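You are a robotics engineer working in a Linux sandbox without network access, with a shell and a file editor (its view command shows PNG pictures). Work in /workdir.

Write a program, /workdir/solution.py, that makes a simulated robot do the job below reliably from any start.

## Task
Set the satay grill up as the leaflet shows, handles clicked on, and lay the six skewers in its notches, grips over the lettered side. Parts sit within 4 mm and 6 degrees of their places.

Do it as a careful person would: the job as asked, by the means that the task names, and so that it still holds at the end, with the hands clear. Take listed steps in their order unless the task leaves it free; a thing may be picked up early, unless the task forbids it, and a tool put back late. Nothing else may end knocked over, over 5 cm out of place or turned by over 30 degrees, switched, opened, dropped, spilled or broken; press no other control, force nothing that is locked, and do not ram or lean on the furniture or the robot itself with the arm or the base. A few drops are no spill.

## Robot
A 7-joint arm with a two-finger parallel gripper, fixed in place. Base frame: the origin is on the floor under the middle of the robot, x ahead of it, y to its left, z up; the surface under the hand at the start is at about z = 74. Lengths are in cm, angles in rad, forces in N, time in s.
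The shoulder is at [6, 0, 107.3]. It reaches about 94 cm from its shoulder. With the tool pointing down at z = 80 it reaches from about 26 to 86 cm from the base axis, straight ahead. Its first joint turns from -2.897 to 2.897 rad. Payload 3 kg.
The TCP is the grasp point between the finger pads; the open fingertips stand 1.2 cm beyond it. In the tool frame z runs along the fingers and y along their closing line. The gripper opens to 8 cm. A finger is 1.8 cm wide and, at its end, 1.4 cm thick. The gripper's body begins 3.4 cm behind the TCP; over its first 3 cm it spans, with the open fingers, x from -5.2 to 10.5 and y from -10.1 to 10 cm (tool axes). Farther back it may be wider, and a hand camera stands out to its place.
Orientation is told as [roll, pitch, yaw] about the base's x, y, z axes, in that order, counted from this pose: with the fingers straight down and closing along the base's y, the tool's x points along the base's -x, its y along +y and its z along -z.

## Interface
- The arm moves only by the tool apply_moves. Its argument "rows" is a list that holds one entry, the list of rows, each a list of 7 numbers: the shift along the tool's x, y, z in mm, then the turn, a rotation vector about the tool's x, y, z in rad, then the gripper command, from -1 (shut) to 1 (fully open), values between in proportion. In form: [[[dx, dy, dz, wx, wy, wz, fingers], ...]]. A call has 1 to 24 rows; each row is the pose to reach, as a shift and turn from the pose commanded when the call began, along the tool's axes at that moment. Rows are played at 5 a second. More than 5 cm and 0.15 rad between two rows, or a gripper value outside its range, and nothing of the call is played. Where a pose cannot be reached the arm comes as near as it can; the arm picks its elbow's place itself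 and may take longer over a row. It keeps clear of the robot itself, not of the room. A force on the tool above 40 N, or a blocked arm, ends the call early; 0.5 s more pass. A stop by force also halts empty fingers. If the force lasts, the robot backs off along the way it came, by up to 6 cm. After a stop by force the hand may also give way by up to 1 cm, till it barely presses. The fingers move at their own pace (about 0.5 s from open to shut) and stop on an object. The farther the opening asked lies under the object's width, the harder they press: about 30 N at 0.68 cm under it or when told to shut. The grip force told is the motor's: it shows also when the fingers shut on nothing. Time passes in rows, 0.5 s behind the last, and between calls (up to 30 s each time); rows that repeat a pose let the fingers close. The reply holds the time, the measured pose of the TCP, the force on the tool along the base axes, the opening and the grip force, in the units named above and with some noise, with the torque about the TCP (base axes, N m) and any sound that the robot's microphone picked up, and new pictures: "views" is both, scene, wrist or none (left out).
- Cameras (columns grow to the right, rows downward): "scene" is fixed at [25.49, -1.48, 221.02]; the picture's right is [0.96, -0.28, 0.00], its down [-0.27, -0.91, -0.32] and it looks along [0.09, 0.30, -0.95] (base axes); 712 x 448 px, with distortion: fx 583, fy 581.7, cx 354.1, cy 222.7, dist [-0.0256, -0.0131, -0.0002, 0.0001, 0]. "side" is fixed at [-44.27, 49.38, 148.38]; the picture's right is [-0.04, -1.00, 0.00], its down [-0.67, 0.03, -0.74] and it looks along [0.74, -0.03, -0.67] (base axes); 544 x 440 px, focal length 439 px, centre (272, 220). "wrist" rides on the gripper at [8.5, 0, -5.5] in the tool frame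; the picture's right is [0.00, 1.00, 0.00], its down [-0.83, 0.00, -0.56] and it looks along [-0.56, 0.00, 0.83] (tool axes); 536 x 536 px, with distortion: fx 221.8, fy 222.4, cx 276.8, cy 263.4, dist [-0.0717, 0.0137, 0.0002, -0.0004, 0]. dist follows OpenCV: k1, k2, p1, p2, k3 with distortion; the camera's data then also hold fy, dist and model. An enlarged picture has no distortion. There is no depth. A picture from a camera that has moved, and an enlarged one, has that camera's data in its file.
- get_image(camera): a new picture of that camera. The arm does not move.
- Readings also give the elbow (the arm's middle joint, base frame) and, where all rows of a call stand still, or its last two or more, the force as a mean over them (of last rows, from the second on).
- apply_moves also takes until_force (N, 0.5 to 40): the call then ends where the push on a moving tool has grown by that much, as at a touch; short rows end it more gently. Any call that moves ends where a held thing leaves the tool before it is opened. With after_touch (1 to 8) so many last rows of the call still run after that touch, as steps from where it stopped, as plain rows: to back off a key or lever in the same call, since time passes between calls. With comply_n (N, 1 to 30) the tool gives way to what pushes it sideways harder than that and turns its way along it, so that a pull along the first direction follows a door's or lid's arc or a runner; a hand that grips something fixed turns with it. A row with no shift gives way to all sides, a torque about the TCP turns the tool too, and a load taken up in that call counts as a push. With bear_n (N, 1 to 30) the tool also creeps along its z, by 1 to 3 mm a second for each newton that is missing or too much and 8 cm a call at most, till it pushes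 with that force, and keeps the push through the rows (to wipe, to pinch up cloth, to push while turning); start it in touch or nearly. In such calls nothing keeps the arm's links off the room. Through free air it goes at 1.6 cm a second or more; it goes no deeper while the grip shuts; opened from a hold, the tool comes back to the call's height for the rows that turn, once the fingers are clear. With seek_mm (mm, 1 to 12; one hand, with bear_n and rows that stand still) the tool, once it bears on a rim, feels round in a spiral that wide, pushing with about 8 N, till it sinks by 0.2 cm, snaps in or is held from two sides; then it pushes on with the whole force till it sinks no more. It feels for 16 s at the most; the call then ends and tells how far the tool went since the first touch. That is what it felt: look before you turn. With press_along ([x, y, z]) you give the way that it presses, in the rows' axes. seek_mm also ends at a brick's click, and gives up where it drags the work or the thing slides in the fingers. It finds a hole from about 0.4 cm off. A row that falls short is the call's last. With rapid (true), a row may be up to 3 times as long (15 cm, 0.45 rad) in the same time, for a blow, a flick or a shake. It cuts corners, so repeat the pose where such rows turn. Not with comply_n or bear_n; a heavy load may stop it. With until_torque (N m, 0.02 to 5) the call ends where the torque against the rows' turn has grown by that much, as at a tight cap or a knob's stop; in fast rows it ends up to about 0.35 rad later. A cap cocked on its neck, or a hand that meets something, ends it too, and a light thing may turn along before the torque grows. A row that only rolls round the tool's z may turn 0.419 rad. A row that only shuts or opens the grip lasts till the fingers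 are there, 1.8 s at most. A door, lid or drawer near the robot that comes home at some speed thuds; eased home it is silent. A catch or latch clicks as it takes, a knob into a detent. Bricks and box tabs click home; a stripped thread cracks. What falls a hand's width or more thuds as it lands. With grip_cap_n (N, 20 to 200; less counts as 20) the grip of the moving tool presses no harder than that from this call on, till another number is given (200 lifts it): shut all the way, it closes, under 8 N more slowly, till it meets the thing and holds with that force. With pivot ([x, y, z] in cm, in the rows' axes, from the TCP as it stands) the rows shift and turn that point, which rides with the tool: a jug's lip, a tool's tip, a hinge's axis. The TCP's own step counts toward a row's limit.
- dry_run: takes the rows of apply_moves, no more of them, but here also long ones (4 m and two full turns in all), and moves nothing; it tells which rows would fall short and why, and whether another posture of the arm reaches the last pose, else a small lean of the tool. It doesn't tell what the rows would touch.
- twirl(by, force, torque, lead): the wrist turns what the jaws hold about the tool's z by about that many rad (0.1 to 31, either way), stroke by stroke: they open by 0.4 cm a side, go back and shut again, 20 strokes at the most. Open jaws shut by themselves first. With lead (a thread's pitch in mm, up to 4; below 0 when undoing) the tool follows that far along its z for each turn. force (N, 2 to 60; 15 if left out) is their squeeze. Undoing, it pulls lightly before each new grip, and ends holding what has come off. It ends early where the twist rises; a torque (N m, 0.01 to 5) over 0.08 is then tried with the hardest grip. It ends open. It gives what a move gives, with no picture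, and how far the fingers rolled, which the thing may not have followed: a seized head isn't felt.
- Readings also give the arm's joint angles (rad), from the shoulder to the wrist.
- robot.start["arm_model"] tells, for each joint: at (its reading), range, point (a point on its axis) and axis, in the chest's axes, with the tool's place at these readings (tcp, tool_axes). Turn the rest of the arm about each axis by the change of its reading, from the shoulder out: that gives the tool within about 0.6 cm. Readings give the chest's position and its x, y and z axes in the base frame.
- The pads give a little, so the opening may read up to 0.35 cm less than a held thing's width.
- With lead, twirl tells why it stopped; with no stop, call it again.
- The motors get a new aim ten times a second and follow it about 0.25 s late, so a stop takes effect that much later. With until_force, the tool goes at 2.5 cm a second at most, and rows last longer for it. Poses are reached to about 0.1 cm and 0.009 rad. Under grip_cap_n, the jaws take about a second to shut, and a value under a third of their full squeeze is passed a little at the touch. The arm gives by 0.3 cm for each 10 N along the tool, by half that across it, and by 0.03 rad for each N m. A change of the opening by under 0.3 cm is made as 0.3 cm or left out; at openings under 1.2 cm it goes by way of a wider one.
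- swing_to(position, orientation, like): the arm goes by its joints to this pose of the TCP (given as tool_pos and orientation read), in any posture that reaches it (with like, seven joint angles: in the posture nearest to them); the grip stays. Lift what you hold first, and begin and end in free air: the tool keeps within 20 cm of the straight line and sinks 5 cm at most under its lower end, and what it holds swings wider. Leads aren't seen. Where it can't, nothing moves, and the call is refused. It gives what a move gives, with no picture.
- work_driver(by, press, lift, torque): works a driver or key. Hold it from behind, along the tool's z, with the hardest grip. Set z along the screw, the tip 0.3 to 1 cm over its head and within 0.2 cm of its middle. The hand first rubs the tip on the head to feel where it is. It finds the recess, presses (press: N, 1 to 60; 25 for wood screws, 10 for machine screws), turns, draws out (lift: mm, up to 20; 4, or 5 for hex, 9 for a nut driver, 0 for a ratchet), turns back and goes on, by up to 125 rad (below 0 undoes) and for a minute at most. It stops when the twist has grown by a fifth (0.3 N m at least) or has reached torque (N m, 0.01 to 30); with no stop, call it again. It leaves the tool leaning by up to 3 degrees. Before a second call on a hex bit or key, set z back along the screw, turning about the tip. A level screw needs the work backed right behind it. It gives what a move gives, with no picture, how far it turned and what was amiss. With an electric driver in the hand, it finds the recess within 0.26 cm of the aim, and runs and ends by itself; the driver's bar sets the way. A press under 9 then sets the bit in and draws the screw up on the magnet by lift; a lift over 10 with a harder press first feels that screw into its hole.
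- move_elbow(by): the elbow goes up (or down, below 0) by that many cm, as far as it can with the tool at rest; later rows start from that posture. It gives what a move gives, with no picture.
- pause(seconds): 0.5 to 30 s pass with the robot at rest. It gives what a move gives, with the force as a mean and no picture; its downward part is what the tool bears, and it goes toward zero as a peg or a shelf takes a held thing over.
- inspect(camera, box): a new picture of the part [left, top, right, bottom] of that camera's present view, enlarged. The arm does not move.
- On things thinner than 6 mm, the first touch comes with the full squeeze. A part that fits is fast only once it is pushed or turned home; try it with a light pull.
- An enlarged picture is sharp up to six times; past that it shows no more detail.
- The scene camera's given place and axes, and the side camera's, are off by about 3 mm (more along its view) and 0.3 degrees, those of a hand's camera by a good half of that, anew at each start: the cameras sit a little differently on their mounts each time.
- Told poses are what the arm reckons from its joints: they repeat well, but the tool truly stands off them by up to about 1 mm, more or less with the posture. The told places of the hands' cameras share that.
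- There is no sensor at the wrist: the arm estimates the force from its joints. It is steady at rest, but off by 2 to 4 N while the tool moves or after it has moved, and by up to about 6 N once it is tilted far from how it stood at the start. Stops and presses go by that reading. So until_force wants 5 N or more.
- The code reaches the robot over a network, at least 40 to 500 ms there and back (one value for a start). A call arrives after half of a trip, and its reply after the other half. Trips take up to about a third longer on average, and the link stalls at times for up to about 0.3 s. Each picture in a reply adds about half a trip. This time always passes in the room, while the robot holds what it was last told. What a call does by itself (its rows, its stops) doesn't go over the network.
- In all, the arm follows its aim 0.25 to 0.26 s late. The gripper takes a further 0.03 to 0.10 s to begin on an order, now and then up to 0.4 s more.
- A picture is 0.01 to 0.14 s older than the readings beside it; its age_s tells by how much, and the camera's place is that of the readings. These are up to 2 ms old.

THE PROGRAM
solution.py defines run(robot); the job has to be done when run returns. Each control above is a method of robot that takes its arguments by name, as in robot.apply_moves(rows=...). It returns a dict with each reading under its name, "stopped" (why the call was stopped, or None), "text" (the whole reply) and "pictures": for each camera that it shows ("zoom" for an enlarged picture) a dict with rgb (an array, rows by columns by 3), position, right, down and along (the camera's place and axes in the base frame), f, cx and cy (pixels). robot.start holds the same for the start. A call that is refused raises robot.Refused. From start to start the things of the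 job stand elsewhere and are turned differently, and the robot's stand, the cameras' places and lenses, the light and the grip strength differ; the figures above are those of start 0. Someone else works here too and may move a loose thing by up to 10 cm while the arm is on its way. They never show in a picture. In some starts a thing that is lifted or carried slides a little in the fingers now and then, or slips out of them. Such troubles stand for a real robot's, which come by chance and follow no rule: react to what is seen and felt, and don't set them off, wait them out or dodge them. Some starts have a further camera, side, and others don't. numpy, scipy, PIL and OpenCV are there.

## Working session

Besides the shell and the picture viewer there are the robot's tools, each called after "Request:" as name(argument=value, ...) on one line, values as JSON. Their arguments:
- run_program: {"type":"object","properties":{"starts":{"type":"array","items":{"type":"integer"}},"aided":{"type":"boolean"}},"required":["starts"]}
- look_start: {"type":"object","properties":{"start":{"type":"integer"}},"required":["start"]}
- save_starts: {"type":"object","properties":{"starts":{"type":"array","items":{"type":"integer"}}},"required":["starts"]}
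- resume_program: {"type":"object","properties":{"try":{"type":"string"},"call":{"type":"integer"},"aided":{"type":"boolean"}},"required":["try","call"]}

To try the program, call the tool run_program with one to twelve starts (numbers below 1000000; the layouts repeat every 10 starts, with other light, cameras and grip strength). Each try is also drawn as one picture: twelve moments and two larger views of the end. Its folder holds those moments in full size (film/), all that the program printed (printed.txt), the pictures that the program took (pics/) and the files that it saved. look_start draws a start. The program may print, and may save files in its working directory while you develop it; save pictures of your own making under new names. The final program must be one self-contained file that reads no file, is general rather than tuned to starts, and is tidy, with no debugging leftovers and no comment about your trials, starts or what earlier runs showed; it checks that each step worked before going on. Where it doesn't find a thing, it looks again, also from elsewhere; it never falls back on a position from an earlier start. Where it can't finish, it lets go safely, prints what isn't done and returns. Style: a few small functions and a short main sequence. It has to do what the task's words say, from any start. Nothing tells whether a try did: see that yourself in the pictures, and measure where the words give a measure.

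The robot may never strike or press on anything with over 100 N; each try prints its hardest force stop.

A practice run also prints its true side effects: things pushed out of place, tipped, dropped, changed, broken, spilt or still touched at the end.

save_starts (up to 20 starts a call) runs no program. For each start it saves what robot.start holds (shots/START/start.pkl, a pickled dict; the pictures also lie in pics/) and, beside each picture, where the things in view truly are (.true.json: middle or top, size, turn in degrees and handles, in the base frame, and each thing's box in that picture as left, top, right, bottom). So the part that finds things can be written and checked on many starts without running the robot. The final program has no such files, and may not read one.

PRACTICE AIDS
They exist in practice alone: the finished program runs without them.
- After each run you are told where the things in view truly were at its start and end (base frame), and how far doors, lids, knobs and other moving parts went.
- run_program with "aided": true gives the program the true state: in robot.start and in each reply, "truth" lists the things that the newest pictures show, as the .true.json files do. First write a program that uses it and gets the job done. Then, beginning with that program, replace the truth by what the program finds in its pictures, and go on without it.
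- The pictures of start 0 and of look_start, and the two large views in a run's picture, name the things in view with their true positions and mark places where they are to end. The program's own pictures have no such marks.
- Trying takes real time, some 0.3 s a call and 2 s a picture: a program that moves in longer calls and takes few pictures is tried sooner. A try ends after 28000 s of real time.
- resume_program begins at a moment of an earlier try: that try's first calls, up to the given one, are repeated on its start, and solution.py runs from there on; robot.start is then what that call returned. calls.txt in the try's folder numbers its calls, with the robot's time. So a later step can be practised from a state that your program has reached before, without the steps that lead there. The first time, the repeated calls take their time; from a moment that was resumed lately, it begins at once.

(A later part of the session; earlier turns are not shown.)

```bash
cd /workdir; ls; wc -l src/*.py tmp/*.py; cat src/a_geometry.py src/b_parts.py
```

```text
pics
runs
shots
solution.py
src
start0
tmp
   168 src/a_geometry.py
   180 src/b_parts.py
   222 src/c_seeing.py
   107 src/d_arm.py
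   268 src/e_bench.py
    96 src/f_plans.py
   177 src/g_job.py
   112 tmp/dev.py
    69 tmp/devtail.py
    44 tmp/exp1.py
    12 tmp/exp2.py
     8 tmp/exp3.py
    24 tmp/exp4.py
    23 tmp/exp5.py
    15 tmp/exp6.py
    50 tmp/lib0.py
    15 tmp/mk.py
    18 tmp/mont.py
     6 tmp/pics.py
    18 tmp/plan_view.py
    36 tmp/stats.py
    27 tmp/t1.py
    13 tmp/t10.py
    12 tmp/t11.py
    16 tmp/t12.py
     8 tmp/t13.py
     7 tmp/t14.py
    18 tmp/t15.py
    11 tmp/t16.py
    28 tmp/t17.py
    11 tmp/t18.py
    13 tmp/t2.py
    27 tmp/t3.py
     9 tmp/t4.py
    15 tmp/t5.py
    11 tmp/t6.py
    24 tmp/t7.py
    15 tmp/t8.py
     7 tmp/t9.py
    36 tmp/tri.py
  1976 total
"""Sets up the satay grill: handles, grate, charcoal, rails and skewers, in the leaflet's order.

Lengths are in cm, angles in rad, poses are 4 x 4 matrices in the base frame.
"""
import itertools
from dataclasses import dataclass, field
from functools import lru_cache

import cv2
import numpy as np
from numpy.linalg import inv, norm
from scipy import ndimage
from scipy.spatial import ConvexHull
from scipy.spatial.transform import Rotation

PI = np.pi
DEG = PI / 180


class Trouble(Exception):
    """A step did not go as planned."""


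# ---------------------------------------------------------------- poses

def pose(x=0.0, y=0.0, z=0.0, yaw=0.0, pitch=0.0, roll=0.0):
    T = np.eye(4)
    T[:3, :3] = Rotation.from_euler('xyz', [roll, pitch, yaw]).as_matrix()
    T[:3, 3] = x, y, z
    return T


def step_pose(step):
    """The pose made of a shift and a rotation vector."""
    T = np.eye(4)
    T[:3, :3] = Rotation.from_rotvec(step[3:]).as_matrix()
    T[:3, 3] = step[:3]
    return T


def step_between(A, B):
    """The shift and rotation vector that lead from A to B, in A's axes."""
    D = inv(A) @ B
    return np.r_[D[:3, 3], Rotation.from_matrix(D[:3, :3]).as_rotvec()]


def shifted(T, x=0.0, y=0.0, z=0.0):
    S = T.copy()
    S[:3, 3] += x, y, z
    return S


def apply(T, points):
    return np.asarray(points, float) @ T[:3, :3].T + T[:3, 3]


def heading(T):
    return np.arctan2(T[1, 0], T[0, 0])


def level(T):
    return pose(*T[:3, 3], heading(T))


def wrap(angle):
    return (angle + PI) % (2 * PI) - PI


def unit(v):
    return v / (norm(v, axis=-1, keepdims=True) + 1e-12)


def distance(A, B):
    return norm(A[:2, 3] - B[:2, 3])


# ---------------------------------------------------------------- shapes

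@dataclass
class Solid:
    """The convex hull of some corners, grown by a radius."""
    corners: np.ndarray
    material: str
    radius: float = 0.0
    traced: bool = True


def span(extent):
    return (-extent, extent) if np.isscalar(extent) else sorted(extent)


def block(x, y, z, material, radius=0.0, traced=True):
    """A block; each extent is a pair of limits or a half width."""
    limits = [(low + radius, high - radius) for low, high in map(span, (x, y, z))]
    return Solid(np.array(list(itertools.product(*limits))), material, radius, traced)


def prism(outline, axis, extent, material, radius=0.0, traced=True):
    corners = [np.insert(np.array(point, float), axis, end) for point in outline for end in span(extent)]
    return Solid(np.array(corners), material, radius, traced)


class Shape:
    """Convex solids, with the points along their edges that are looked for in pictures."""

    def __init__(self, solids, spacing=0.4):
        self.solids = solids
        self.materials = np.array([solid.material for solid in solids])
        self.corners = np.vstack([solid.corners for solid in solids])
        planes, samples, skin = [], [], []
        for index, solid in enumerate(solids):
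            hull = ConvexHull(solid.corners)
            for a, b in {pair for face in hull.simplices for pair in itertools.combinations(sorted(face), 2)}:
                skin.append(np.linspace(*hull.points[[a, b]], int(norm(hull.points[a] - hull.points[b]) / 0.9) + 2))
            planes.append(np.unique(hull.equations.round(6), axis=0) - [0, 0, 0, solid.radius])
            if solid.traced:
                samples += [[*row, solid.radius, index] for row in self.edge_samples(hull, spacing)]
        most = max(map(len, planes))
        self.planes = np.array([np.resize(faces, (most, 4)) for faces in planes])
        self.samples = np.array(samples).reshape(-1, 14)
        self.skin = np.unique(np.vstack(skin).round(1), axis=0)

    @staticmethod
    def edge_samples(hull, spacing):
        """Rows of a point, its edge's direction and the normals of the two faces there."""
        for a, neighbours in enumerate(hull.neighbors):
            for b in neighbours:
                normal_a, normal_b = hull.equations[[a, b], :3]
                if a > b or normal_a @ normal_b > 0.9999:
                    continue
                start, end = hull.points[np.intersect1d(hull.simplices[a], hull.simplices[b])]
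                length = norm(end - start)
                count = int(np.ceil(length / spacing)) if length > 0.15 else 0
                for share in (np.arange(count) + 0.5) / max(count, 1):
                    yield [*(start + share * (end - start)), *unit(end - start), *normal_a, *normal_b]

    def entries(self, T, eye, points):
        """Where the rays from the eye enter each solid: 1 is at the point, infinity a miss."""
        back = inv(T)
        eye = apply(back, eye)
        rate = np.einsum('nc,skc->nsk', apply(back, points) - eye, self.planes[..., :3]) + 1e-12
        crossing = -(self.planes[..., :3] @ eye + self.planes[..., 3]) / rate
        enter = np.where(rate < 0, crossing, 0).max(axis=2)
        leave = np.where(rate > 0, crossing, np.inf).min(axis=2)
        return np.where((0 < enter) & (enter < leave), enter, np.inf)

    def outline(self, T, eye, others=()):
        """Visible silhouette points, with their edge directions, outward normals and materials."""
        point = apply(T, self.samples[:, :3])
        along, normal_a, normal_b = (self.samples[:, i:i + 3] @ T[:3, :3].T for i in (3, 6, 9))
        ray = point - eye
        keep = ((normal_a * ray).sum(1) < 0) != ((normal_b * ray).sum(1) < 0)
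        keep &= np.abs((unit(ray) * along).sum(1)) < 0.97
        out = unit(np.cross(along, ray))
        out *= np.sign((out * (normal_a + normal_b)).sum(1))[:, None]
        point, along, out = (point + self.samples[:, 12:13] * out)[keep], along[keep], out[keep]
        owner = self.samples[keep, 13].astype(int)
        material = self.materials[owner]
        entry = self.entries(T, eye, point + 0.12 * out)
        entry[np.arange(len(owner)), owner] = np.inf
        nearest, backdrop = entry.min(axis=1), self.materials[entry.argmin(axis=1)]
        keep = (nearest > 0.99) & (np.isinf(nearest) | (backdrop != material) | (material == 'steel'))
        for shape, place in others:
            for aside in (-0.1, 0.2):
                entry = shape.entries(place, eye, point + aside * out)
                blends = np.isfinite(entry[:, shape.materials == 'black']).any(axis=1) & (material == 'black')
                keep &= (entry.min(axis=1) > 1.02) & ~blends
        return point[keep], along[keep], out[keep], material[keep]


# ---------------------------------------------------------------- the kit

# The firebox: origin on the table, x along it, the lettered side towards -y.
TABLE = 74.0
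LENGTH, WIDTH, WALL, FLOOR, RIM = 14.5, 7.3, 0.4, 2.0, 10.0
TAB, PEG_TOP, PEG_X, PEG_Y = 6.45, 7.85, 16.3, 2.4
LEDGE, SLOT_FLOOR, SLOT_Y = 4.2, 8.2, 6.32
NOTCHES = 4.5 * (np.arange(6) - 2.5)
NOTCH_FLOOR = 2.7
SIDES = (-1, 1)
STAND_SLOTS = [pose(0, 2.2 * side, 0.5) for side in SIDES]
BOARD_SIZE = (12.3, 15.3, 0.8)


def firebox_shape():
    solids = []
    for side in SIDES:
        for x, y in ((LENGTH, (side * (WIDTH - WALL), side * WIDTH)), ((side * (LENGTH - WALL), side * LENGTH), WIDTH)):
            solids += [block(x, y, (RIM - 0.02, RIM), 'teal'), block(x, y, (FLOOR, RIM - 0.02), 'lining', traced=False)]
        solids += [block(LENGTH, (side * (WIDTH - 0.02), side * WIDTH), (FLOOR, RIM), 'teal'),
                   block((side * (LENGTH - 0.02), side * LENGTH), WIDTH, (FLOOR, RIM), 'teal'),
                   block((side * LENGTH, side * 17.5), 3.5, (TAB - 0.3, TAB), 'steel', traced=False)]
        solids += [block((side * 12.7, side * (LENGTH - WALL)), (end * 5.8, end * (WIDTH - WALL)), (7.7, RIM + 0.2),
                         'steel', traced=False) for end in SIDES]
    return Shape(solids + [block(LENGTH, WIDTH, (FLOOR, FLOOR + 1), 'lining', traced=False)], 0.8)


def grate_shape():
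    bars = [block((x - 0.35, x + 0.35), 13.8, (0, 0.6), 'black', 0.05) for x in (-5.0, -1.67, 1.67, 5.0)]
    ribs = [block(5.4, (y - half, y + half), (0, 1.35), 'black', 0.1)
            for y, half in ((-11.9, 0.3), (-6.6, 0.3), (0, 0.55), (6.6, 0.3), (11.9, 0.3))]
    return Shape(bars + ribs + [block(2.0, 0.5, (1.0, 4.5), 'black', 0.2)], 0.7)


def rail_shape():
    solids = [block(13.95, 0.15, (0, NOTCH_FLOOR), 'steel')]
    for left, right in zip(np.r_[-14.67, NOTCHES], np.r_[NOTCHES, 14.67]):
        tooth = [(max(left + 0.4, -13.95), NOTCH_FLOOR), (left + 0.72, 3.6), (right - 0.72, 3.6),
                 (min(right - 0.4, 13.95), NOTCH_FLOOR)]
        solids += [prism(tooth, 1, 0.15, 'steel'), block((left + 0.72, right - 0.72), 0.15, (3.59, 3.6), 'steel')]
    return Shape(solids + [block((x - 0.4, x + 0.4), 0.15, (2.69, NOTCH_FLOOR), 'steel') for x in NOTCHES])


def skewer_shape(food_width, food_height):
    """Origin on the stick in the middle of the food, x towards the tip."""
    point = [(8.4, -0.28), (8.4, 0.28), (9.2, 0.1), (9.2, -0.1)]
    return Shape([block((-14.0, -9.2), 0.68, 0.58, 'brown', 0.25), block((-9.2, 8.4), 0.28, 0.1, 'bamboo'),
                  prism(point, 2, 0.1, 'bamboo'), block(5.15, food_width / 2, food_height / 2, 'food', traced=False)], 0.3)


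@lru_cache(64)
def hand_shape(opening):
    """The hand in the tool's frame."""
    solids = [prism([(-2.0, -3.4), (2.0, -3.4), (2.7, -10.6), (-2.7, -10.6)], 1, 10.2, 'white'),
              block((-5.2, -2.0), 1.7, (-8.2, -4.5), 'white'),
              prism([(9.4, -4.6), (10.9, -6.6), (9.0, -8.0), (7.6, -6.0)], 1, 1.6, 'camera'),
              block(4.6, (-9.2, 9.2), (-14.5, -10.6), 'white')]
    for side in SIDES:
        inner, outer = side * opening / 2, side * (opening / 2 + 1.4)
        shank = [(inner + side * 0.8, -0.55), (outer, -0.55), (outer + side * 1.1, -2.3),
                 (outer + side * 1.1, -3.4), (inner + side * 0.8, -3.4)]
        solids += [block(0.9, (inner, outer), (-0.55, 1.2), 'black'), prism(shank, 0, 1.05, 'white')]
    for solid in solids:
        solid.traced = False
    return Shape(solids)


def leaflet_shape():
    """The leaning sheet and the wall behind it; origin under the sheet's lower edge."""
    return Shape([prism([(0, 0), (14.9, 25.7), (16, 25.7), (16, 0)], 0, 21, 'paper'),
                  block(70, (16, 30), (0, 27), 'paper', traced=False)], 1.5)


def log_shape():
    return Shape([prism([(1.95 * np.cos(a), 1.7 + 1.95 * np.sin(a)) for a in np.arange(6) * PI / 3], 0, 4.25, 'black')], 0.3)


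def handle_shape():
    return Shape([block(4.2, 1.1, (0, 1.35), 'brown'), block(4.2, 1.1, (1.3, 2.4), 'brown', 0.25)], 0.25)


def stand_shape():
    return Shape([block(9, 4, (0, 0.5), 'wood'), *(block((side * 7, side * 9), 4, (0, 1.5), 'wood') for side in SIDES)])


@dataclass(frozen=True)
class Patch:
    """Seen from above at height z, the material fills the rectangles inside and is absent from those outside."""
    material: str
    z: float
    inside: tuple
    outside: tuple


def ring(x, y, width):
    """Four rectangles round one of half widths x and y."""
    return (*(((side * x, side * (x + width)), y) for side in SIDES),
            *((x + width, (side * y, side * (y + width))) for side in SIDES))


def stripes(places, half_width, y):
    return tuple(((x - half_width, x + half_width), y) for x in places)


def leaflet_patches():
    """Three rows of drawings and the title."""
    rows = [Patch('ink', 1.73 * y, stripes((-13.6, 0, 13.6), 3, (y - 0.8, y + 0.8)),
                  stripes((-19.9, -6.8, 6.8, 19.9), 1, (y - 1, y + 1))) for y in (2.35, 6.5, 10.8)]
    return rows + [Patch('ink', 24.3, stripes([-11.5], 8.5, (13.7, 14.4)), stripes([9.5], 9.5, (13.7, 14.4)))]


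def skewer_patches(food):
    return [Patch('brown', 1.6, stripes([-11.6], 2.2, 0.5), (((-14, -9.2), (1.1, 1.9)), ((-14, -9.2), (-1.9, -1.1)))),
            Patch('food', 1.8, ((5, 1.2),), ((8, (2.0, 2.6)), (8, (-2.6, -2.0)), *stripes((-6.4, 6.4), 0.6, 2))),
            Patch(food, 1.8, stripes((-3.75, 3.75), 1.25, 1.2), ())]


@dataclass(frozen=True)
class Hold:
    """How a part is pinched: its width and top there, the fingertips' height, and the choices of place and angle.

    The fingers open by `release` to let it go; `ledges` are further places (x, z) where it may be pressed on.
    """
    width: float
    top: float
    tips: float
    along: tuple = (0.0,)
    pitches: tuple = (0.0,)
    yaws: tuple = (0.0, PI)
    release: float = 1.2
    ledges: tuple = ()


@dataclass(eq=False)
class Kind:
    """A kind of thing; it looks the same again after a turn by `period`, and its origin rests `rest` above its support."""
    name: str
    count: int
    shape: Shape
    patches: list
    hold: Hold = None
    period: float = PI
    rest: float = 0.0


SKEWER_HOLD = Hold(1.36, 0.58, -0.5, (-11.6, -10.3, -12.9), (0.0, 15 * DEG, -15 * DEG, 30 * DEG), ledges=((-7.2, 0.1),))
FIREBOX = Kind('firebox', 1, firebox_shape(), [Patch('wood', RIM, ((13.8, 6.6),), ring(14.4, 7.2, 1.2))])
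LEAFLET = Kind('leaflet', 1, leaflet_shape(), leaflet_patches(), period=2 * PI)
BOARD = Kind('board', 1, Shape([block(*BOARD_SIZE[:2], (0, BOARD_SIZE[2]), 'white')], 0.8),
             [Patch('white', 0.8, ring(10.8, 13.8, 1.2), ring(12.7, 15.7, 1.2))])
STAND = Kind('rail stand', 1, stand_shape(), [Patch('wood', 0.8, ((8.7, 3.7),), ring(9.7, 4.7, 1.5))],
             Hold(2.0, 1.5, 0.7, (8.0, -8.0), yaws=(PI / 2, -PI / 2)))
HANDLE = Kind('handle', 2, handle_shape(), [Patch('brown', 1.3, ((4.0, 1.0),), ring(4.8, 1.9, 1.0))],
              Hold(2.2, 2.4, 1.2, (0.0, -2.0, 2.0), release=0.3))
GRATE = Kind('grate', 1, grate_shape(),
             [Patch('black', 0.5, stripes((-5.0, -1.67, 1.67, 5.0), 0.35, 13.5), stripes((-6.7, -3.33, 0, 3.33, 6.7), 0.5, 13.5))],
             Hold(1.0, 4.5, 2.8, pitches=(0.0, 15 * DEG)))
LOG = Kind('log', 4, log_shape(), [Patch('black', 1.8, ((4.0, 1.6),), ring(4.9, 2.5, 0.8))],
           Hold(3.9, 3.4, 1.2, (0.0, -3.3, 3.3), release=0.3))
RAIL = Kind('rail', 2, rail_shape(), [], Hold(0.3, 3.6, 2.3))
SHRIMP = Kind('shrimp skewer', 4, skewer_shape(3.3, 1.4), skewer_patches('orange'), SKEWER_HOLD, 2 * PI, 0.7)
VEGETABLE = Kind('vegetable skewer', 2, skewer_shape(2.9, 1.7), skewer_patches('green'), SKEWER_HOLD, 2 * PI, 0.8)


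@dataclass(eq=False)
class Seat:
    """A place in the firebox; its part is let go `drop` above it."""
    kind: Kind
    place: np.ndarray
    drop: float = 0.05


SEATS = [*(Seat(HANDLE, pose(side * PEG_X, 0, TAB, PI / 2), RIM + 0.12 - TAB - HANDLE.hold.tips) for side in SIDES),
         Seat(GRATE, pose(0, 0, LEDGE, PI / 2)),
         *(Seat(LOG, pose(x, 0, LEDGE + 0.6, PI / 2)) for x in (-9.33, 9.33, -3.75, 3.75)),
         *(Seat(RAIL, pose(0, side * SLOT_Y, SLOT_FLOOR)) for side in SIDES),
         *(Seat(VEGETABLE if i % 3 == 1 else SHRIMP, pose(NOTCHES[i], 0, SLOT_FLOOR + NOTCH_FLOOR + 0.1, PI / 2))
           for i in (0, 2, 1, 3, 5, 4))]
```

```bash
cd /workdir; cat src/c_seeing.py src/d_arm.py
```

```text
# ---------------------------------------------------------------- pictures

def ramp(value, low, high):
    return np.clip((value - low) / (high - low), 0, 1)


def likeness(material, colour):
    """How well colours (log brightness, log red/green, log green/blue) suit a material, 0 to 1."""
    _, red, yellow = np.moveaxis(colour, -1, 0)
    if material == 'teal':
        return ramp(-red, 0.06, 0.2) * ramp(yellow, 0.5, 0.3)
    if material == 'brown':
        return ramp(red - 0.5 * yellow, 0.06, 0.14)
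    if material == 'bamboo':
        return ramp(yellow - 0.7 * red, 0.08, 0.2) * ramp(red, -0.1, 0)
    if material == 'wood':
        return ramp(red, 0.05, 0.12) * ramp(yellow, 0.11, 0.2)
    if material == 'green':
        return ramp(-red, 0.08, 0.2) * ramp(yellow, 0.25, 0.45)
    if material == 'orange':
        return ramp(red, 0.1, 0.2) * ramp(yellow, 0.15, 0.3) * ramp(yellow - 2.5 * red, 0.1, -0.1)
    if material == 'food':
        return ramp(np.hypot(red, yellow), 0.18, 0.32)
    return ramp(np.hypot(red, yellow), 0.2, 0.1)


@dataclass
class Camera:
    """What has been learnt about a camera: the error of its told pose, and its colour cast."""
    mount: np.ndarray = field(default_factory=lambda: np.eye(4))
    greys: list = field(default_factory=list)

    @property
    def cast(self):
        return np.r_[0, np.median(self.greys[:7], axis=0)]


class View:
    """A picture with its geometry; `hidden` lists (shape, pose) of what rides in front of the lens."""

    def __init__(self, picture, camera, hidden=()):
        self.picture, self.camera, self.hidden = picture, camera, list(hidden)
        axes = np.column_stack([picture['right'], picture['down'], picture['along']])
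        self.told = step_pose(np.r_[picture['position'], Rotation.from_matrix(axes).as_rotvec()])
        rgb = picture['rgb'].astype(np.float32) + 4
        red, green, blue = cv2.split(np.log(cv2.GaussianBlur(rgb, (0, 0), 0.8)))
        self.image = cv2.merge([np.log(cv2.GaussianBlur(rgb.mean(axis=2), (0, 0), 0.6)), red - green, green - blue])
        camera.greys.append(np.percentile(self.image[::4, ::4, 1:], 20, axis=(0, 1)))

    @property
    def frame(self):
        return self.told @ self.camera.mount

    @property
    def eye(self):
        return self.frame[:3, 3]

    def project(self, points):
        """Pixel positions; far outside the picture for points that the lens does not take in."""
        local = apply(inv(self.frame), points)
        depth = np.maximum(local[..., 2], 1e-3)
        x, y = np.clip(local[..., 0] / depth, -2, 2), np.clip(local[..., 1] / depth, -2, 2)
        k1, k2, p1, p2, k3 = self.picture.get('dist', np.zeros(5))
        r2 = x * x + y * y
        gain = 1 + r2 * (k1 + r2 * (k2 + r2 * k3))
        u = self.picture['f'] * (x * gain + 2 * p1 * x * y + p2 * (r2 + 2 * x * x)) + self.picture['cx']
        v = self.picture.get('fy', self.picture['f']) * (y * gain + p1 * (r2 + 2 * y * y) + 2 * p2 * x * y) + self.picture['cy']
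        return np.where(((r2 < 3.5) & (depth > 1))[..., None], np.stack([u, v], -1) - 0.5, -1000.0)

    def sees(self, points, margin=3):
        pixel = self.project(points)
        return ((pixel > margin) & (pixel < np.array(self.image.shape[1::-1]) - 1 - margin)).all(axis=-1)

    def clear_to(self, point, others):
        """Whether nothing that is known stands between the lens and a point."""
        return all(shape.entries(T, self.eye, [point]).min() > 1 for shape, T in [*self.hidden, *others])

    def colours(self, points):
        """The colours at a two-dimensional array of points."""
        pixel = self.project(points).astype(np.float32)
        return cv2.remap(self.image, pixel, None, cv2.INTER_LINEAR, borderMode=cv2.BORDER_REPLICATE) - self.camera.cast


# ---------------------------------------------------------------- spotting things

CELL = 0.4


class Chart:
    """A view redrawn as seen from straight above, over a square about a centre."""

    def __init__(self, view, centre, half):
        self.view, self.layers = view, {}
        steps = np.arange(-half, half, CELL)
        self.grid = np.stack([*np.meshgrid(centre[0] + steps, centre[1] + steps), np.full((len(steps),) * 2, centre[2])], -1)

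    def layer(self, material, z):
        """How much each cell at that height looks like the material."""
        if (material, z) not in self.layers:
            points = self.grid + [0, 0, z]
            colour = self.view.colours(points).astype(np.float32)
            window = np.ones((int((13 if material == 'black' else 6.2) / CELL) | 1,) * 2)
            darkness = cv2.morphologyEx(colour[..., 0], cv2.MORPH_BLACKHAT, window)
            if material == 'ink':
                suits = ramp(darkness, 0.1, 0.35)
            elif material == 'white':
                backdrop = colour[..., 0] + darkness
                suits = ramp(backdrop - cv2.blur(backdrop, window.shape), 0, 0.05)
            elif material == 'black':
                suits = ramp(darkness, 0.4, 0.85) * ramp(np.hypot(colour[..., 1], colour[..., 2]), 0.3, 0.18)
            elif material == 'brown':
                suits = ramp(darkness, 0.15, 0.35) * likeness('brown', colour)
            else:
                suits = likeness(material, colour)
            self.layers[material, z] = (suits * self.view.sees(points)).astype(np.float32)
        return self.layers[material, z]

    def spot(self, kind, least=0.3):
        """The places that look like this kind of thing, as (score, pose), best first."""
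        best, best_yaw = np.zeros((2, *self.grid.shape[:2]))
        turns = int(kind.period * min(np.ptp(kind.shape.corners[:, :2], axis=0).max(), 22) / 1.4)
        for yaw in np.arange(turns) * kind.period / turns:
            scores = [cv2.filter2D(self.layer(patch.material, patch.z), -1, stencil(patch, yaw))
                      for patch in kind.patches]
            score = np.prod(np.maximum(scores, 0.03), axis=0) ** (1 / len(scores))
            best_yaw[score > best], best = yaw, np.maximum(best, score)
        peaks = np.nonzero((best > least) & (best == ndimage.maximum_filter(best, int(4 / CELL))))
        spots = [(score, pose(*point + [0, 0, kind.rest], yaw))
                 for score, point, yaw in zip(best[peaks], self.grid[peaks], best_yaw[peaks])]
        return sorted(spots, key=lambda spot: -spot[0])


@lru_cache(2048)
def stencil(patch, yaw):
    """The filter that takes the mean inside a turned patch less the mean outside it."""
    size = max(np.hypot(max(np.abs(span(x))), max(np.abs(span(y)))) for x, y in patch.inside + patch.outside)
    steps = CELL * np.arange(-int(size / CELL) - 1, int(size / CELL) + 2)
    turned = (steps[None] + 1j * steps[:, None]) * np.exp(-1j * yaw)

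    def within(value, extent):
        low, high = span(extent)
        return ramp(np.minimum(value - low, high - value), -CELL / 2, CELL / 2)

    def mean(rectangles):
        cover = sum(within(turned.real, x) * within(turned.imag, y) for x, y in rectangles)
        return cover / max(np.sum(cover), 1)

    return (mean(patch.inside) - 1.8 * mean(patch.outside)).astype(np.float32)


# ---------------------------------------------------------------- fitting shapes to edges

def edge_candidates(view, shape, T, reach, others):
    """For each outline point: how a step of the part or camera moves it, and the edges found across it."""
    point, along, out, material = shape.outline(T, view.eye, [*view.hidden, *others])
    seen = view.sees(point, 6)
    point, along, out, material = point[seen], along[seen], out[seen], material[seen]
    if len(point) == 0:
        return np.zeros((0, 12)), np.zeros((0, 41)), np.zeros((0, 41)), np.zeros(0)
    pixel = 0.02 / norm(view.project(point + 0.02 * out) - view.project(point), axis=1)
    stride = np.maximum(0.7 * pixel, reach / 20)[:, None]
    offset = stride * np.arange(-23, 24)
    line = point[:, None] + offset[..., None] * out[:, None]
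    colour = np.mean([view.colours(line + (k * pixel[:, None] * along)[:, None]) for k in (-1.5, 0, 1.5)], axis=0)
    change = norm((colour[:, 2:] - colour[:, :-2]) * [1, 1.2, 1], axis=2)
    before, middle, after = change[:, 1:-3], change[:, 2:-2], change[:, 3:-1]
    peak = (middle >= before) & (middle > after)
    offset = offset[:, 3:-3] + peak * stride * 0.5 * (after - before) / np.maximum(2 * middle - before - after, 1e-6)
    strength = peak * middle ** 2 / (middle ** 2 + 0.12 ** 2)
    for name in set(material) - {'steel', 'paper', 'white'}:
        inside, outside = colour[material == name, :-6], colour[material == name, 6:]
        if name == 'black':
            gate = ramp(outside[..., 0] - inside[..., 0], 0.05, 0.35) * (0.4 + 0.6 * likeness('plain', inside))
        else:
            gate = likeness(name, inside) * (1 - 0.7 * likeness(name, outside))
        strength[material == name] *= gate
    levers = []
    for frame, sign in ((T, 1), (view.frame, -1)):
        normal = sign * out @ frame[:3, :3]
        levers += [normal, np.cross(apply(inv(frame), point), normal)]
    return np.hstack(levers), offset, strength, pixel


@dataclass
class Fit:
    pose: np.ndarray
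    support: float
    points: int

    def good(self, support=0.5, points=20):
        return self.support >= support and self.points >= points


def fit(shape, guess, views, slack, reach=0.6, others=(), mount_slack=(1e-6,) * 6):
    """Move a shape from the guess onto the pictures' edges.

    The slack says how far each of the six freedoms (in the shape's axes) is likely to be off.
    With mount_slack the camera's mount is corrected along with it.
    """
    T, camera = guess, views[0].camera
    mount = camera.mount
    stiffness = 1 / np.r_[slack, mount_slack] ** 2
    for reach in (reach, reach / 2, min(reach / 4, 0.2)):
        found = [edge_candidates(view, shape, T, reach, others) for view in views]
        lever, offset, strength, pixel = (np.concatenate(column) for column in zip(*found))
        if len(pixel) < 8:
            return Fit(guess, 0.0, len(pixel))
        drift = np.r_[step_between(guess, T), step_between(mount, camera.mount)]
        step, rows = np.zeros(12), np.arange(len(pixel))
        for share in (0.7, 0.5, 0.35, 0.25, 0.2, 0.2):
            window = np.hypot(share * reach, 1.2 * pixel)
            score = strength * np.exp(-0.5 * ((offset - (lever @ step)[:, None]) / window[:, None]) ** 2)
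            best = score.argmax(axis=1)
            weight = score[rows, best] / (pixel ** 2 + 0.06 ** 2) * min(1, 40 * len(views) / len(pixel))
            step = np.linalg.solve((lever.T * weight) @ lever + np.diag(stiffness),
                                   lever.T @ (weight * offset[rows, best]) - stiffness * drift)
        T = T @ step_pose(step[:6])
        camera.mount = camera.mount @ step_pose(step[6:])
    near = np.abs(offset - (lever @ step)[:, None]) < (1.2 * pixel + 0.04)[:, None]
    return Fit(T, float(ramp((strength * near).max(axis=1), 0.1, 0.4).mean()), len(pixel))


# ---------------------------------------------------------------- the arm

DOWN = np.diag([-1.0, 1.0, -1.0, 1.0])
FINGERTIP = 1.2
TWIST_MIDDLE, TWIST_RANGE = 0.78, 2.65
WRIST_BALL = 7.5 * unit(np.array(list(itertools.product(np.linspace(-1, 1, 7), np.linspace(-1, 1, 7), [-0.6]))))


def tool_at(x, y, z, yaw=0.0, pitch=0.0, roll=0.0):
    """A tool pose; at zero angles it points down, with the camera on its -x side."""
    return pose(x, y, z, yaw, pitch, roll) @ DOWN


def tips_at(x, y, z, yaw=0.0, pitch=0.0):
    """The tool pose that has the lowest edge of the fingertips at a point."""
    T = tool_at(0, 0, 0, yaw, pitch)
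    return shifted(T, *([x, y, z] - apply(T, [0.9 * np.sign(-pitch), 0, FINGERTIP])))


class Arm:
    def __init__(self, robot):
        self.robot, self.reply = robot, robot.start
        self.shoulder = np.array(robot.start['chest position']) + robot.start['arm_model']['point'][1]
        self.cameras = {name: Camera() for name in robot.start['pictures']}
        self.asked_opening = self.opening

    @property
    def tool(self):
        return tool_at(*self.reply['tool_pos'], *self.reply['orientation'][::-1])

    @property
    def opening(self):
        return self.reply['opening']

    def wrist(self, T):
        inwards = unit(apply(inv(T), self.shoulder)[:2])
        return apply(T, [*(8.8 * inwards), -20.7])

    def reaches(self, T):
        """Whether the wrist stays well inside its range of distance and twist."""
        x, y, _ = apply(inv(T), self.shoulder)
        stretch = self.wrist(T) - self.shoulder
        return norm(stretch[:2]) > 21.5 and norm(stretch) < 71 and abs(wrap(np.arctan2(y, x) - TWIST_MIDDLE)) < TWIST_RANGE

    def polar(self, T):
        """A pose as bearing and radius from the shoulder, height, twist and lean."""
        x, y, _ = T[:3, 3] - self.shoulder
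        bearing = np.arctan2(y, x)
        turn = Rotation.from_matrix((pose(yaw=-bearing) @ T @ DOWN)[:3, :3])
        twist = TWIST_MIDDLE + wrap(2 * np.arctan2(*turn.as_quat()[2:]) - TWIST_MIDDLE)
        lean = (turn * Rotation.from_euler('z', -twist)).as_rotvec()
        return np.array([bearing, np.hypot(x, y), T[2, 3], twist, *lean[:2]])

    def from_polar(self, bearing, radius, z, twist=0.0, *lean):
        lean = lean or (0.0, 0.0)
        return pose(*self.shoulder[:2], z, bearing) @ step_pose([radius, 0, 0, *lean, 0]) @ tool_at(0, 0, 0, twist)

    def arc(self, A, B):
        """Poses from A to B, going round the shoulder."""
        start, change = self.polar(A), self.polar(B) - self.polar(A)
        turn = np.hypot(change[0] + change[3], norm(change[4:]))
        count = int(max(np.hypot(change[0] * (start[1] + max(change[1], 0)), norm(change[1:3])) / 3, turn / 0.11)) + 1
        return [self.from_polar(*(start + change * i / count)) for i in range(count + 1)]

    @staticmethod
    def line(A, B, pace):
        """Poses from A to B, at most `pace` cm apart."""
        step = step_between(A, B)
        count = int(np.ceil(max(norm(step[:3]) / pace, norm(step[3:]) / min(0.12, 0.08 * pace), 1)))
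        return [A @ step_pose(step * (i + 1) / count) for i in range(count)]

    def follow(self, path, **options):
        """Play a list of poses; returns whether it ran to its end."""
        fingers = float(np.clip(self.asked_opening / 4 - 1, -1, 1))
        for first in range(0, len(path), 24):
            tool = self.tool
            rows = [[*(step_between(tool, T) * [10, 10, 10, 1, 1, 1]).tolist(), fingers] for T in path[first:first + 24]]
            self.reply = self.robot.apply_moves(rows=[rows], **options)
            note_reply(self.reply, path[first:first + 24][-1])  #DEV
            if self.reply['stopped'] or norm(step_between(self.tool, path[first:first + 24][-1])[:3]) > 1.5:
                return False
        return True

    def move(self, T, pace=2.5, **options):
        return self.follow(self.line(self.tool, T, pace), **options)

    def settle(self, T):
        """Go to a pose close by, and trim away what the arm falls short of it."""
        for _ in range(3):
            error = step_between(self.tool, T)
            if norm(error[:3]) < 0.06 and norm(error[3:]) < 0.006:
                break
            self.move(T, 1.0)

    def rise(self, height, pace=2.0, **options):
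        return self.move(shifted(self.tool, z=height), pace, **options)

    def set_opening(self, opening):
        self.asked_opening = opening
        self.follow([self.tool] * 2)

    def look(self, name='wrist'):
        reply = self.robot.get_image(camera=name)
        note_picture(self, name); dev_truth(reply)  #DEV
        return View(reply['pictures'][name], self.cameras[name], [(hand_shape(round(self.opening, 1)), self.tool)])
```

```bash
cd /workdir; cat src/e_bench.py
```

```text
# ---------------------------------------------------------------- what stands where

FIRM = [0.1, 0.1, 0.03, 0.005, 0.005, 0.01]
SLID = [0.6, 0.1, 0.4, 0.02, 0.1, 0.015]


@dataclass(eq=False)
class Thing:
    """A thing at a place, which is counted from its holder if it stands in one."""
    kind: Kind
    place: np.ndarray
    holder: 'Thing' = None

    @property
    def pose(self):
        return self.holder.pose @ self.place if self.holder else self.place

    def put(self, T, holder=None):
        self.place, self.holder = inv(holder.pose) @ T if holder else T, holder

    @property
    def grip_point(self):
        """The middle of the top of the piece that it is held by."""
        return apply(self.pose, [self.kind.hold.along[0], 0, self.kind.hold.top])


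class Ground:
    """The height of the table and of the things on it, cell by cell."""
    CELL, CELLS = 0.2, 800

    def __init__(self, centre, things):
        self.origin = centre[:2] - self.CELL * self.CELLS / 2
        self.tops = {0: np.full((self.CELLS,) * 2, centre[2], np.float32)}
        for thing in things:
            for solid, planes in zip(thing.kind.shape.solids, thing.kind.shape.planes):
                self.stamp(apply(thing.pose, solid.corners), planes @ inv(thing.pose))

    def cells(self, points):
        return np.clip(np.round((points[..., :2] - self.origin) / self.CELL).astype(int), 0, self.CELLS - 1)

    def stamp(self, corners, planes):
        low, high = self.cells(corners.min(axis=0) - 0.5), self.cells(corners.max(axis=0) + 0.5)
        x, y = (self.origin[i] + self.CELL * np.arange(low[i], high[i]) for i in (0, 1))
        top, bottom = np.inf, -np.inf
        for nx, ny, nz, offset in planes:
            z = (0.08 * np.hypot(nx, ny) - offset - nx * x[:, None] - ny * y) / (nz or 1e-9)
            top, bottom = (np.minimum(top, z), bottom) if nz >= 0 else (top, np.maximum(bottom, z))
        patch = self.tops[0][low[0]:high[0], low[1]:high[1]]
        patch[:] = np.where((top >= bottom) & (top > patch), top, patch)

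    def height(self, points, berth=0):
        """The greatest height within `berth` of each point."""
        if berth not in self.tops:
            disc = cv2.getStructuringElement(cv2.MORPH_ELLIPSE, (2 * round(berth / self.CELL) + 1,) * 2)
            self.tops[berth] = cv2.dilate(self.tops[0], disc)
        return self.tops[berth][tuple(np.moveaxis(self.cells(points), -1, 0))]

    def overlap(self, points, berth):
        """How far the points would have to rise to be clear."""
        return (self.height(points, berth) - points[:, 2]).max()


class Bench:
    """The arm, and what it knows about the things before it."""

    def __init__(self, robot):
        self.arm = Arm(robot)
        self.things, self.box, self.held, self.grip, self.table = [], None, None, None, []
        self.centre = np.array([*self.arm.tool[:2, 3], TABLE])

    def loose(self, kind):
        return [thing for thing in self.things if thing.kind is kind and thing.holder is not self.box]

    def overhang(self, point):
        """How far a point lies outside the stretch of table that things have been seen to stand on."""
        return (ConvexHull(self.table).equations @ [*point, 1]).max()

    def ground(self, *without):
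        return Ground(self.centre, [thing for thing in self.things if thing not in (self.held, *without)])

    def neighbours(self, thing):
        """Shapes and poses of what may hide a thing's edges."""
        rails = [(RAIL.shape, thing.pose @ slot) for slot in STAND_SLOTS if thing.kind is STAND]
        return rails + [(other.kind.shape, other.pose) for other in self.things if other is not thing
                        and other.kind not in (LEAFLET, BOARD) and distance(other.pose, thing.pose) < 35]

    def is_free(self, T, opening, ground, berth=0.2):
        """Whether the arm reaches a pose, with the fingers, the hand and the wrist clear."""
        if not self.arm.reaches(T):
            return False
        skin = hand_shape(round(opening, 1)).skin
        fingers, body = apply(T, skin[skin[:, 2] > -3.3]), apply(T, skin[(skin[:, 2] <= -3.3) & (skin[:, 2] > -11)])
        return ground.overlap(fingers, berth) < 0.2 and ground.overlap(np.vstack([body, self.arm.wrist(T) + WRIST_BALL]), 0.8) < -0.3

    def travel(self, T):
        """Go to a pose: straight up, round the shoulder no higher than is needed, and straight down."""
        arm, ground = self.arm, self.ground()
        load = hand_shape(round(max(arm.opening, arm.asked_opening), 1)).skin
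        if self.held:
            load = np.vstack([load, apply(inv(self.grip), self.held.kind.shape.skin)])
        path = arm.arc(arm.tool, T)
        clouds = [np.vstack([apply(P, load), arm.wrist(P) + WRIST_BALL]) for P in path]
        z = [P[2, 3] + max(0, 1.5 + ground.overlap(cloud, 2.0), self.centre[2] + 5 - cloud[:, 2].min()) for P, cloud in zip(path, clouds)]
        z = ndimage.maximum_filter1d(z, 3)
        z = np.minimum(np.maximum.accumulate(z), np.maximum.accumulate(z[::-1])[::-1])
        path = [shifted(P, z=height - P[2, 3]) for P, height in zip(path, z)]
        legs = [[P for A, B in zip(path, path[1:]) for P in arm.line(A, B, 3.5)]]
        legs = [arm.line(arm.tool, path[0], 2.0)] + legs + [arm.line(path[-1], T, 2.0)]
        for leg in legs:
            if norm(step_between(arm.tool, leg[-1])) > 0.3 and not arm.follow(leg):
                raise Trouble('the arm was stopped on its way')

    # ------------------------------------------------------------ finding the firebox

    def find_box(self):
        """Spot the firebox, from other places if need be, then measure it from all four sides."""
        arm = self.arm
        bearing, _, z = arm.polar(arm.tool)[:3]
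        for turn in (0, -0.7, 0.7, -1.3, 1.3):
            if turn:
                self.travel(arm.from_polar(np.clip(bearing + turn, -1.8, 1.8), 45, max(z, TABLE + 34)))
            spots = [spot for name in ('scene', 'wrist') for spot in Chart(arm.look(name), self.centre, 70).spot(FIREBOX, 0.75)]
            if spots:
                self.box = Thing(FIREBOX, max(spots, key=lambda spot: spot[0])[1])
                self.things, self.centre = [self.box], self.box.pose[:3, 3].copy()
                return
        raise Trouble('the firebox was not found')

    def measure_box(self):
        """Fit the firebox and the hand camera's mount together; returns the views taken."""
        arm, box, views = self.arm, self.box, []
        bearing = arm.polar(box.pose)[0]
        for twist, height in ((-1.5, 26), (0, 20), (1.5, 26), (3.1, 21)):
            self.travel(tool_at(*self.centre + [0, 0, height], bearing + twist) @ pose(9))
            views.append(arm.look())
        spots = Chart(views[0], self.centre, 30).spot(FIREBOX)[:1]
        found = max((fit(FIREBOX.shape, T, views, [2, 2, 0.1, 1e-4, 1e-4, 0.1], 1.6) for T in [box.pose, *(T for _, T in spots)]),
                    key=lambda found: found.support)
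        if not found.good(0.25):
            raise Trouble('the firebox could not be measured')
        box.put(max((found.pose, found.pose @ pose(yaw=PI)), key=lambda T: lettering(T, views)))
        note('rough box', found, FIREBOX)  #DEV
        box.put(pose(*box.pose[:2, 3], self.feel_rim() - RIM, heading(box.pose)))
        found = fit(FIREBOX.shape, box.pose, views, [1, 1, 0.01, 1e-4, 1e-4, 0.1], 0.8, mount_slack=[0.2] * 3 + [0.004] * 3)
        note('box', found, FIREBOX, six(arm.cameras['wrist'].mount))  #DEV
        box.put(found.pose)
        note('lettering', lettering(box.pose, views), lettering(box.pose @ pose(yaw=PI), views))  #DEV
        self.centre = box.pose[:3, 3].copy()
        return views

    def feel_rim(self):
        """The height of the rim, by a light touch."""
        arm = self.arm
        rim = max((apply(self.box.pose, [0, side * (WIDTH - WALL / 2), RIM]) for side in SIDES), key=lambda point: norm(point[:2]))
        arm.asked_opening = 0
        self.travel(tips_at(*rim + [0, 0, 1.0], heading(arm.tool @ DOWN)))
        arm.rise(-2.0, 0.1, until_force=6)
        note('touch', arm.reply['stopped'], arm.reply['force'])  #DEV
        if not arm.reply['stopped']:
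            raise Trouble('the firebox is not where it was seen')
        return arm.tool[2, 3] - FINGERTIP

    def refit_box(self, view):
        found = fit(FIREBOX.shape, self.box.pose, [view], [0.2, 0.2, 0.03, 1e-4, 1e-4, 0.005], 0.5, self.neighbours(self.box))
        note('refit box', found, FIREBOX)  #DEV
        if found.good(0.35):
            self.box.put(found.pose)
        return found.good(0.35)

    def refit_load(self):
        """See how the held part sits in the fingers, and where the firebox is."""
        view, thing = self.arm.look(), self.held
        thing.put(self.arm.tool @ inv(self.grip))
        found = None
        for slack, reach in ((FIRM, 0.3), (SLID, 0.8), (SLID, 2.0)):
            other = fit(thing.kind.shape, thing.pose, [view], slack, reach, self.neighbours(thing))
            note('load', other, thing.kind, 'moved', inv(thing.pose) @ other.pose)  #DEV
            found = other if not found or other.good(found.support + 0.12) else found
            if found.good(0.88):
                break
        if found.good(0.4):
            thing.put(found.pose)
            self.grip = inv(found.pose) @ self.arm.tool
        self.refit_box(view)

    # ------------------------------------------------------------ finding the loose things

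    def survey(self, kinds, views=(), height=36):
        """Look over the table from two places, and list anew the loose things of these kinds."""
        arm, views = self.arm, list(views)
        bearing = arm.polar(self.box.pose)[0]
        for turn in sorted((-0.55, 0.55), key=lambda turn: abs(bearing + turn - arm.polar(arm.tool)[0])):
            self.travel(arm.from_polar(bearing + turn, 52, self.centre[2] + height))
            views += [arm.look('scene'), arm.look()]
        self.take_stock(kinds, views)

    def take_stock(self, kinds, views):
        charts = [Chart(view, self.centre, min(65, 1.3 * (view.eye[2] - self.centre[2]))) for view in views]
        close = [view for view in views if view.camera is self.arm.cameras['wrist']]
        for kind in kinds:
            gone = self.loose(kind)
            self.things = [thing for thing in self.things if thing not in gone and thing.holder not in gone]
            spots = sorted((spot for chart in charts for spot in self.sightings(kind, chart)), key=lambda spot: -spot[0])
            finds = [(score, self.refit(self.at_rest(kind, T), close, 1.6)) for score, T in apart(spots)[:kind.count + 5]]
            note('finds', [(round(score, 2), round(found.support, 2), found.points) for score, found in finds])  #DEV
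            for score, found in sorted(finds, key=lambda find: -find[0] - find[1].support):
                twins = [thing for thing in self.things if thing.kind is kind]
                if len(twins) < kind.count and found.good(max(0.4, 1.15 - score)) and all(distance(found.pose, twin.pose) > 2.5 for twin in twins):
                    self.things.append(Thing(kind, found.pose))
                    note('seen', found, kind)  #DEV
                    if kind is STAND:
                        self.things += [Thing(RAIL, slot, self.things[-1]) for slot in STAND_SLOTS]
        self.table += [corner[:2] for thing in self.things for corner in apply(thing.pose, thing.kind.shape.solids[0].corners)]

    def sightings(self, kind, chart):
        """Spots that are neither behind the firebox or leaflet nor under the robot."""
        screens = [(thing.kind.shape, thing.pose) for thing in self.things
                   if thing.kind in (FIREBOX, LEAFLET) and thing.kind is not kind]
        return [(score, T) for score, T in chart.spot(kind)
                if self.arm.polar(T)[1] > 20 and chart.view.clear_to(T[:3, 3] + [0, 0, 2.5], screens)]

    def at_rest(self, kind, T):
        """A thing at a spot; a skewer's food and its grip each lie on the table or on the board."""
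        T = pose(*T[:2, 3], self.centre[2] + kind.rest, heading(T))
        for board in self.loose(BOARD) if kind.rest else ():
            ends = apply(inv(board.pose) @ T, [[-1.5, 0, 0], [kind.hold.along[0], 0, 0]])
            food, grip = BOARD_SIZE[2] * (np.abs(ends[:, :2]) < BOARD_SIZE[:2]).all(axis=1)
            T = shifted(T, z=food) @ pose(pitch=max(grip - food - 0.2, 0) / -kind.hold.along[0])
        return Thing(kind, T)

    def refit(self, thing, views, reach):
        """Fit a thing near its place; only a skewer's height and slope are in doubt."""
        slack = [1, 1, 0.15, 0.005, 0.02, 0.1] if thing.kind.rest else [1, 1, 0.03, 0.005, 0.005, 0.1]
        return fit(thing.kind.shape, thing.pose, views, slack, reach, self.neighbours(thing))

    def locate(self, thing, view):
        """Find a thing in a close view, at its place or near it; returns whether it is there."""
        guesses = [thing]
        if thing.holder and thing.holder is not self.box:
            self.locate(thing.holder, view)
        elif not thing.holder:
            twins = [other for other in self.loose(thing.kind) if other is not thing]
            for _, T in self.sightings(thing.kind, Chart(view, [*thing.pose[:2, 3], self.centre[2]], 26))[:3]:
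                if distance(T, thing.pose) < 14 and all(distance(T, other.pose) > 3 for other in twins):
                    turn = thing.kind.period * round(wrap(heading(thing.pose) - heading(T)) / thing.kind.period)
                    guesses.append(self.at_rest(thing.kind, T @ pose(yaw=turn)))
        self.things.remove(thing)
        found = max((self.refit(guess, [view], 1.0) for guess in guesses), key=lambda found: found.support * min(found.points, 40))
        self.things.append(thing)
        note('locate', found, thing.kind)  #DEV
        if found.good(0.5):
            thing.put(found.pose, thing.holder)
        return found.good(0.5)


def apart(spots):
    """The spots, less those that lie on an earlier one."""
    return [(score, T) for i, (score, T) in enumerate(spots) if all(distance(T, U) > 2 for _, U in spots[:i])]


def lettering(box, views):
    """How much print there is on the firebox's -y wall."""
    view = min(views, key=lambda view: apply(inv(box), view.eye)[1])
    x, z = np.meshgrid(np.arange(-10, 10, 0.1), np.arange(3.2, 8.8, 0.2))
    light = view.colours(apply(box, np.stack([x, np.full_like(x, -WIDTH), z], -1)))[..., 0]
    return np.std(light - ndimage.uniform_filter1d(light, 30, axis=1))
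```

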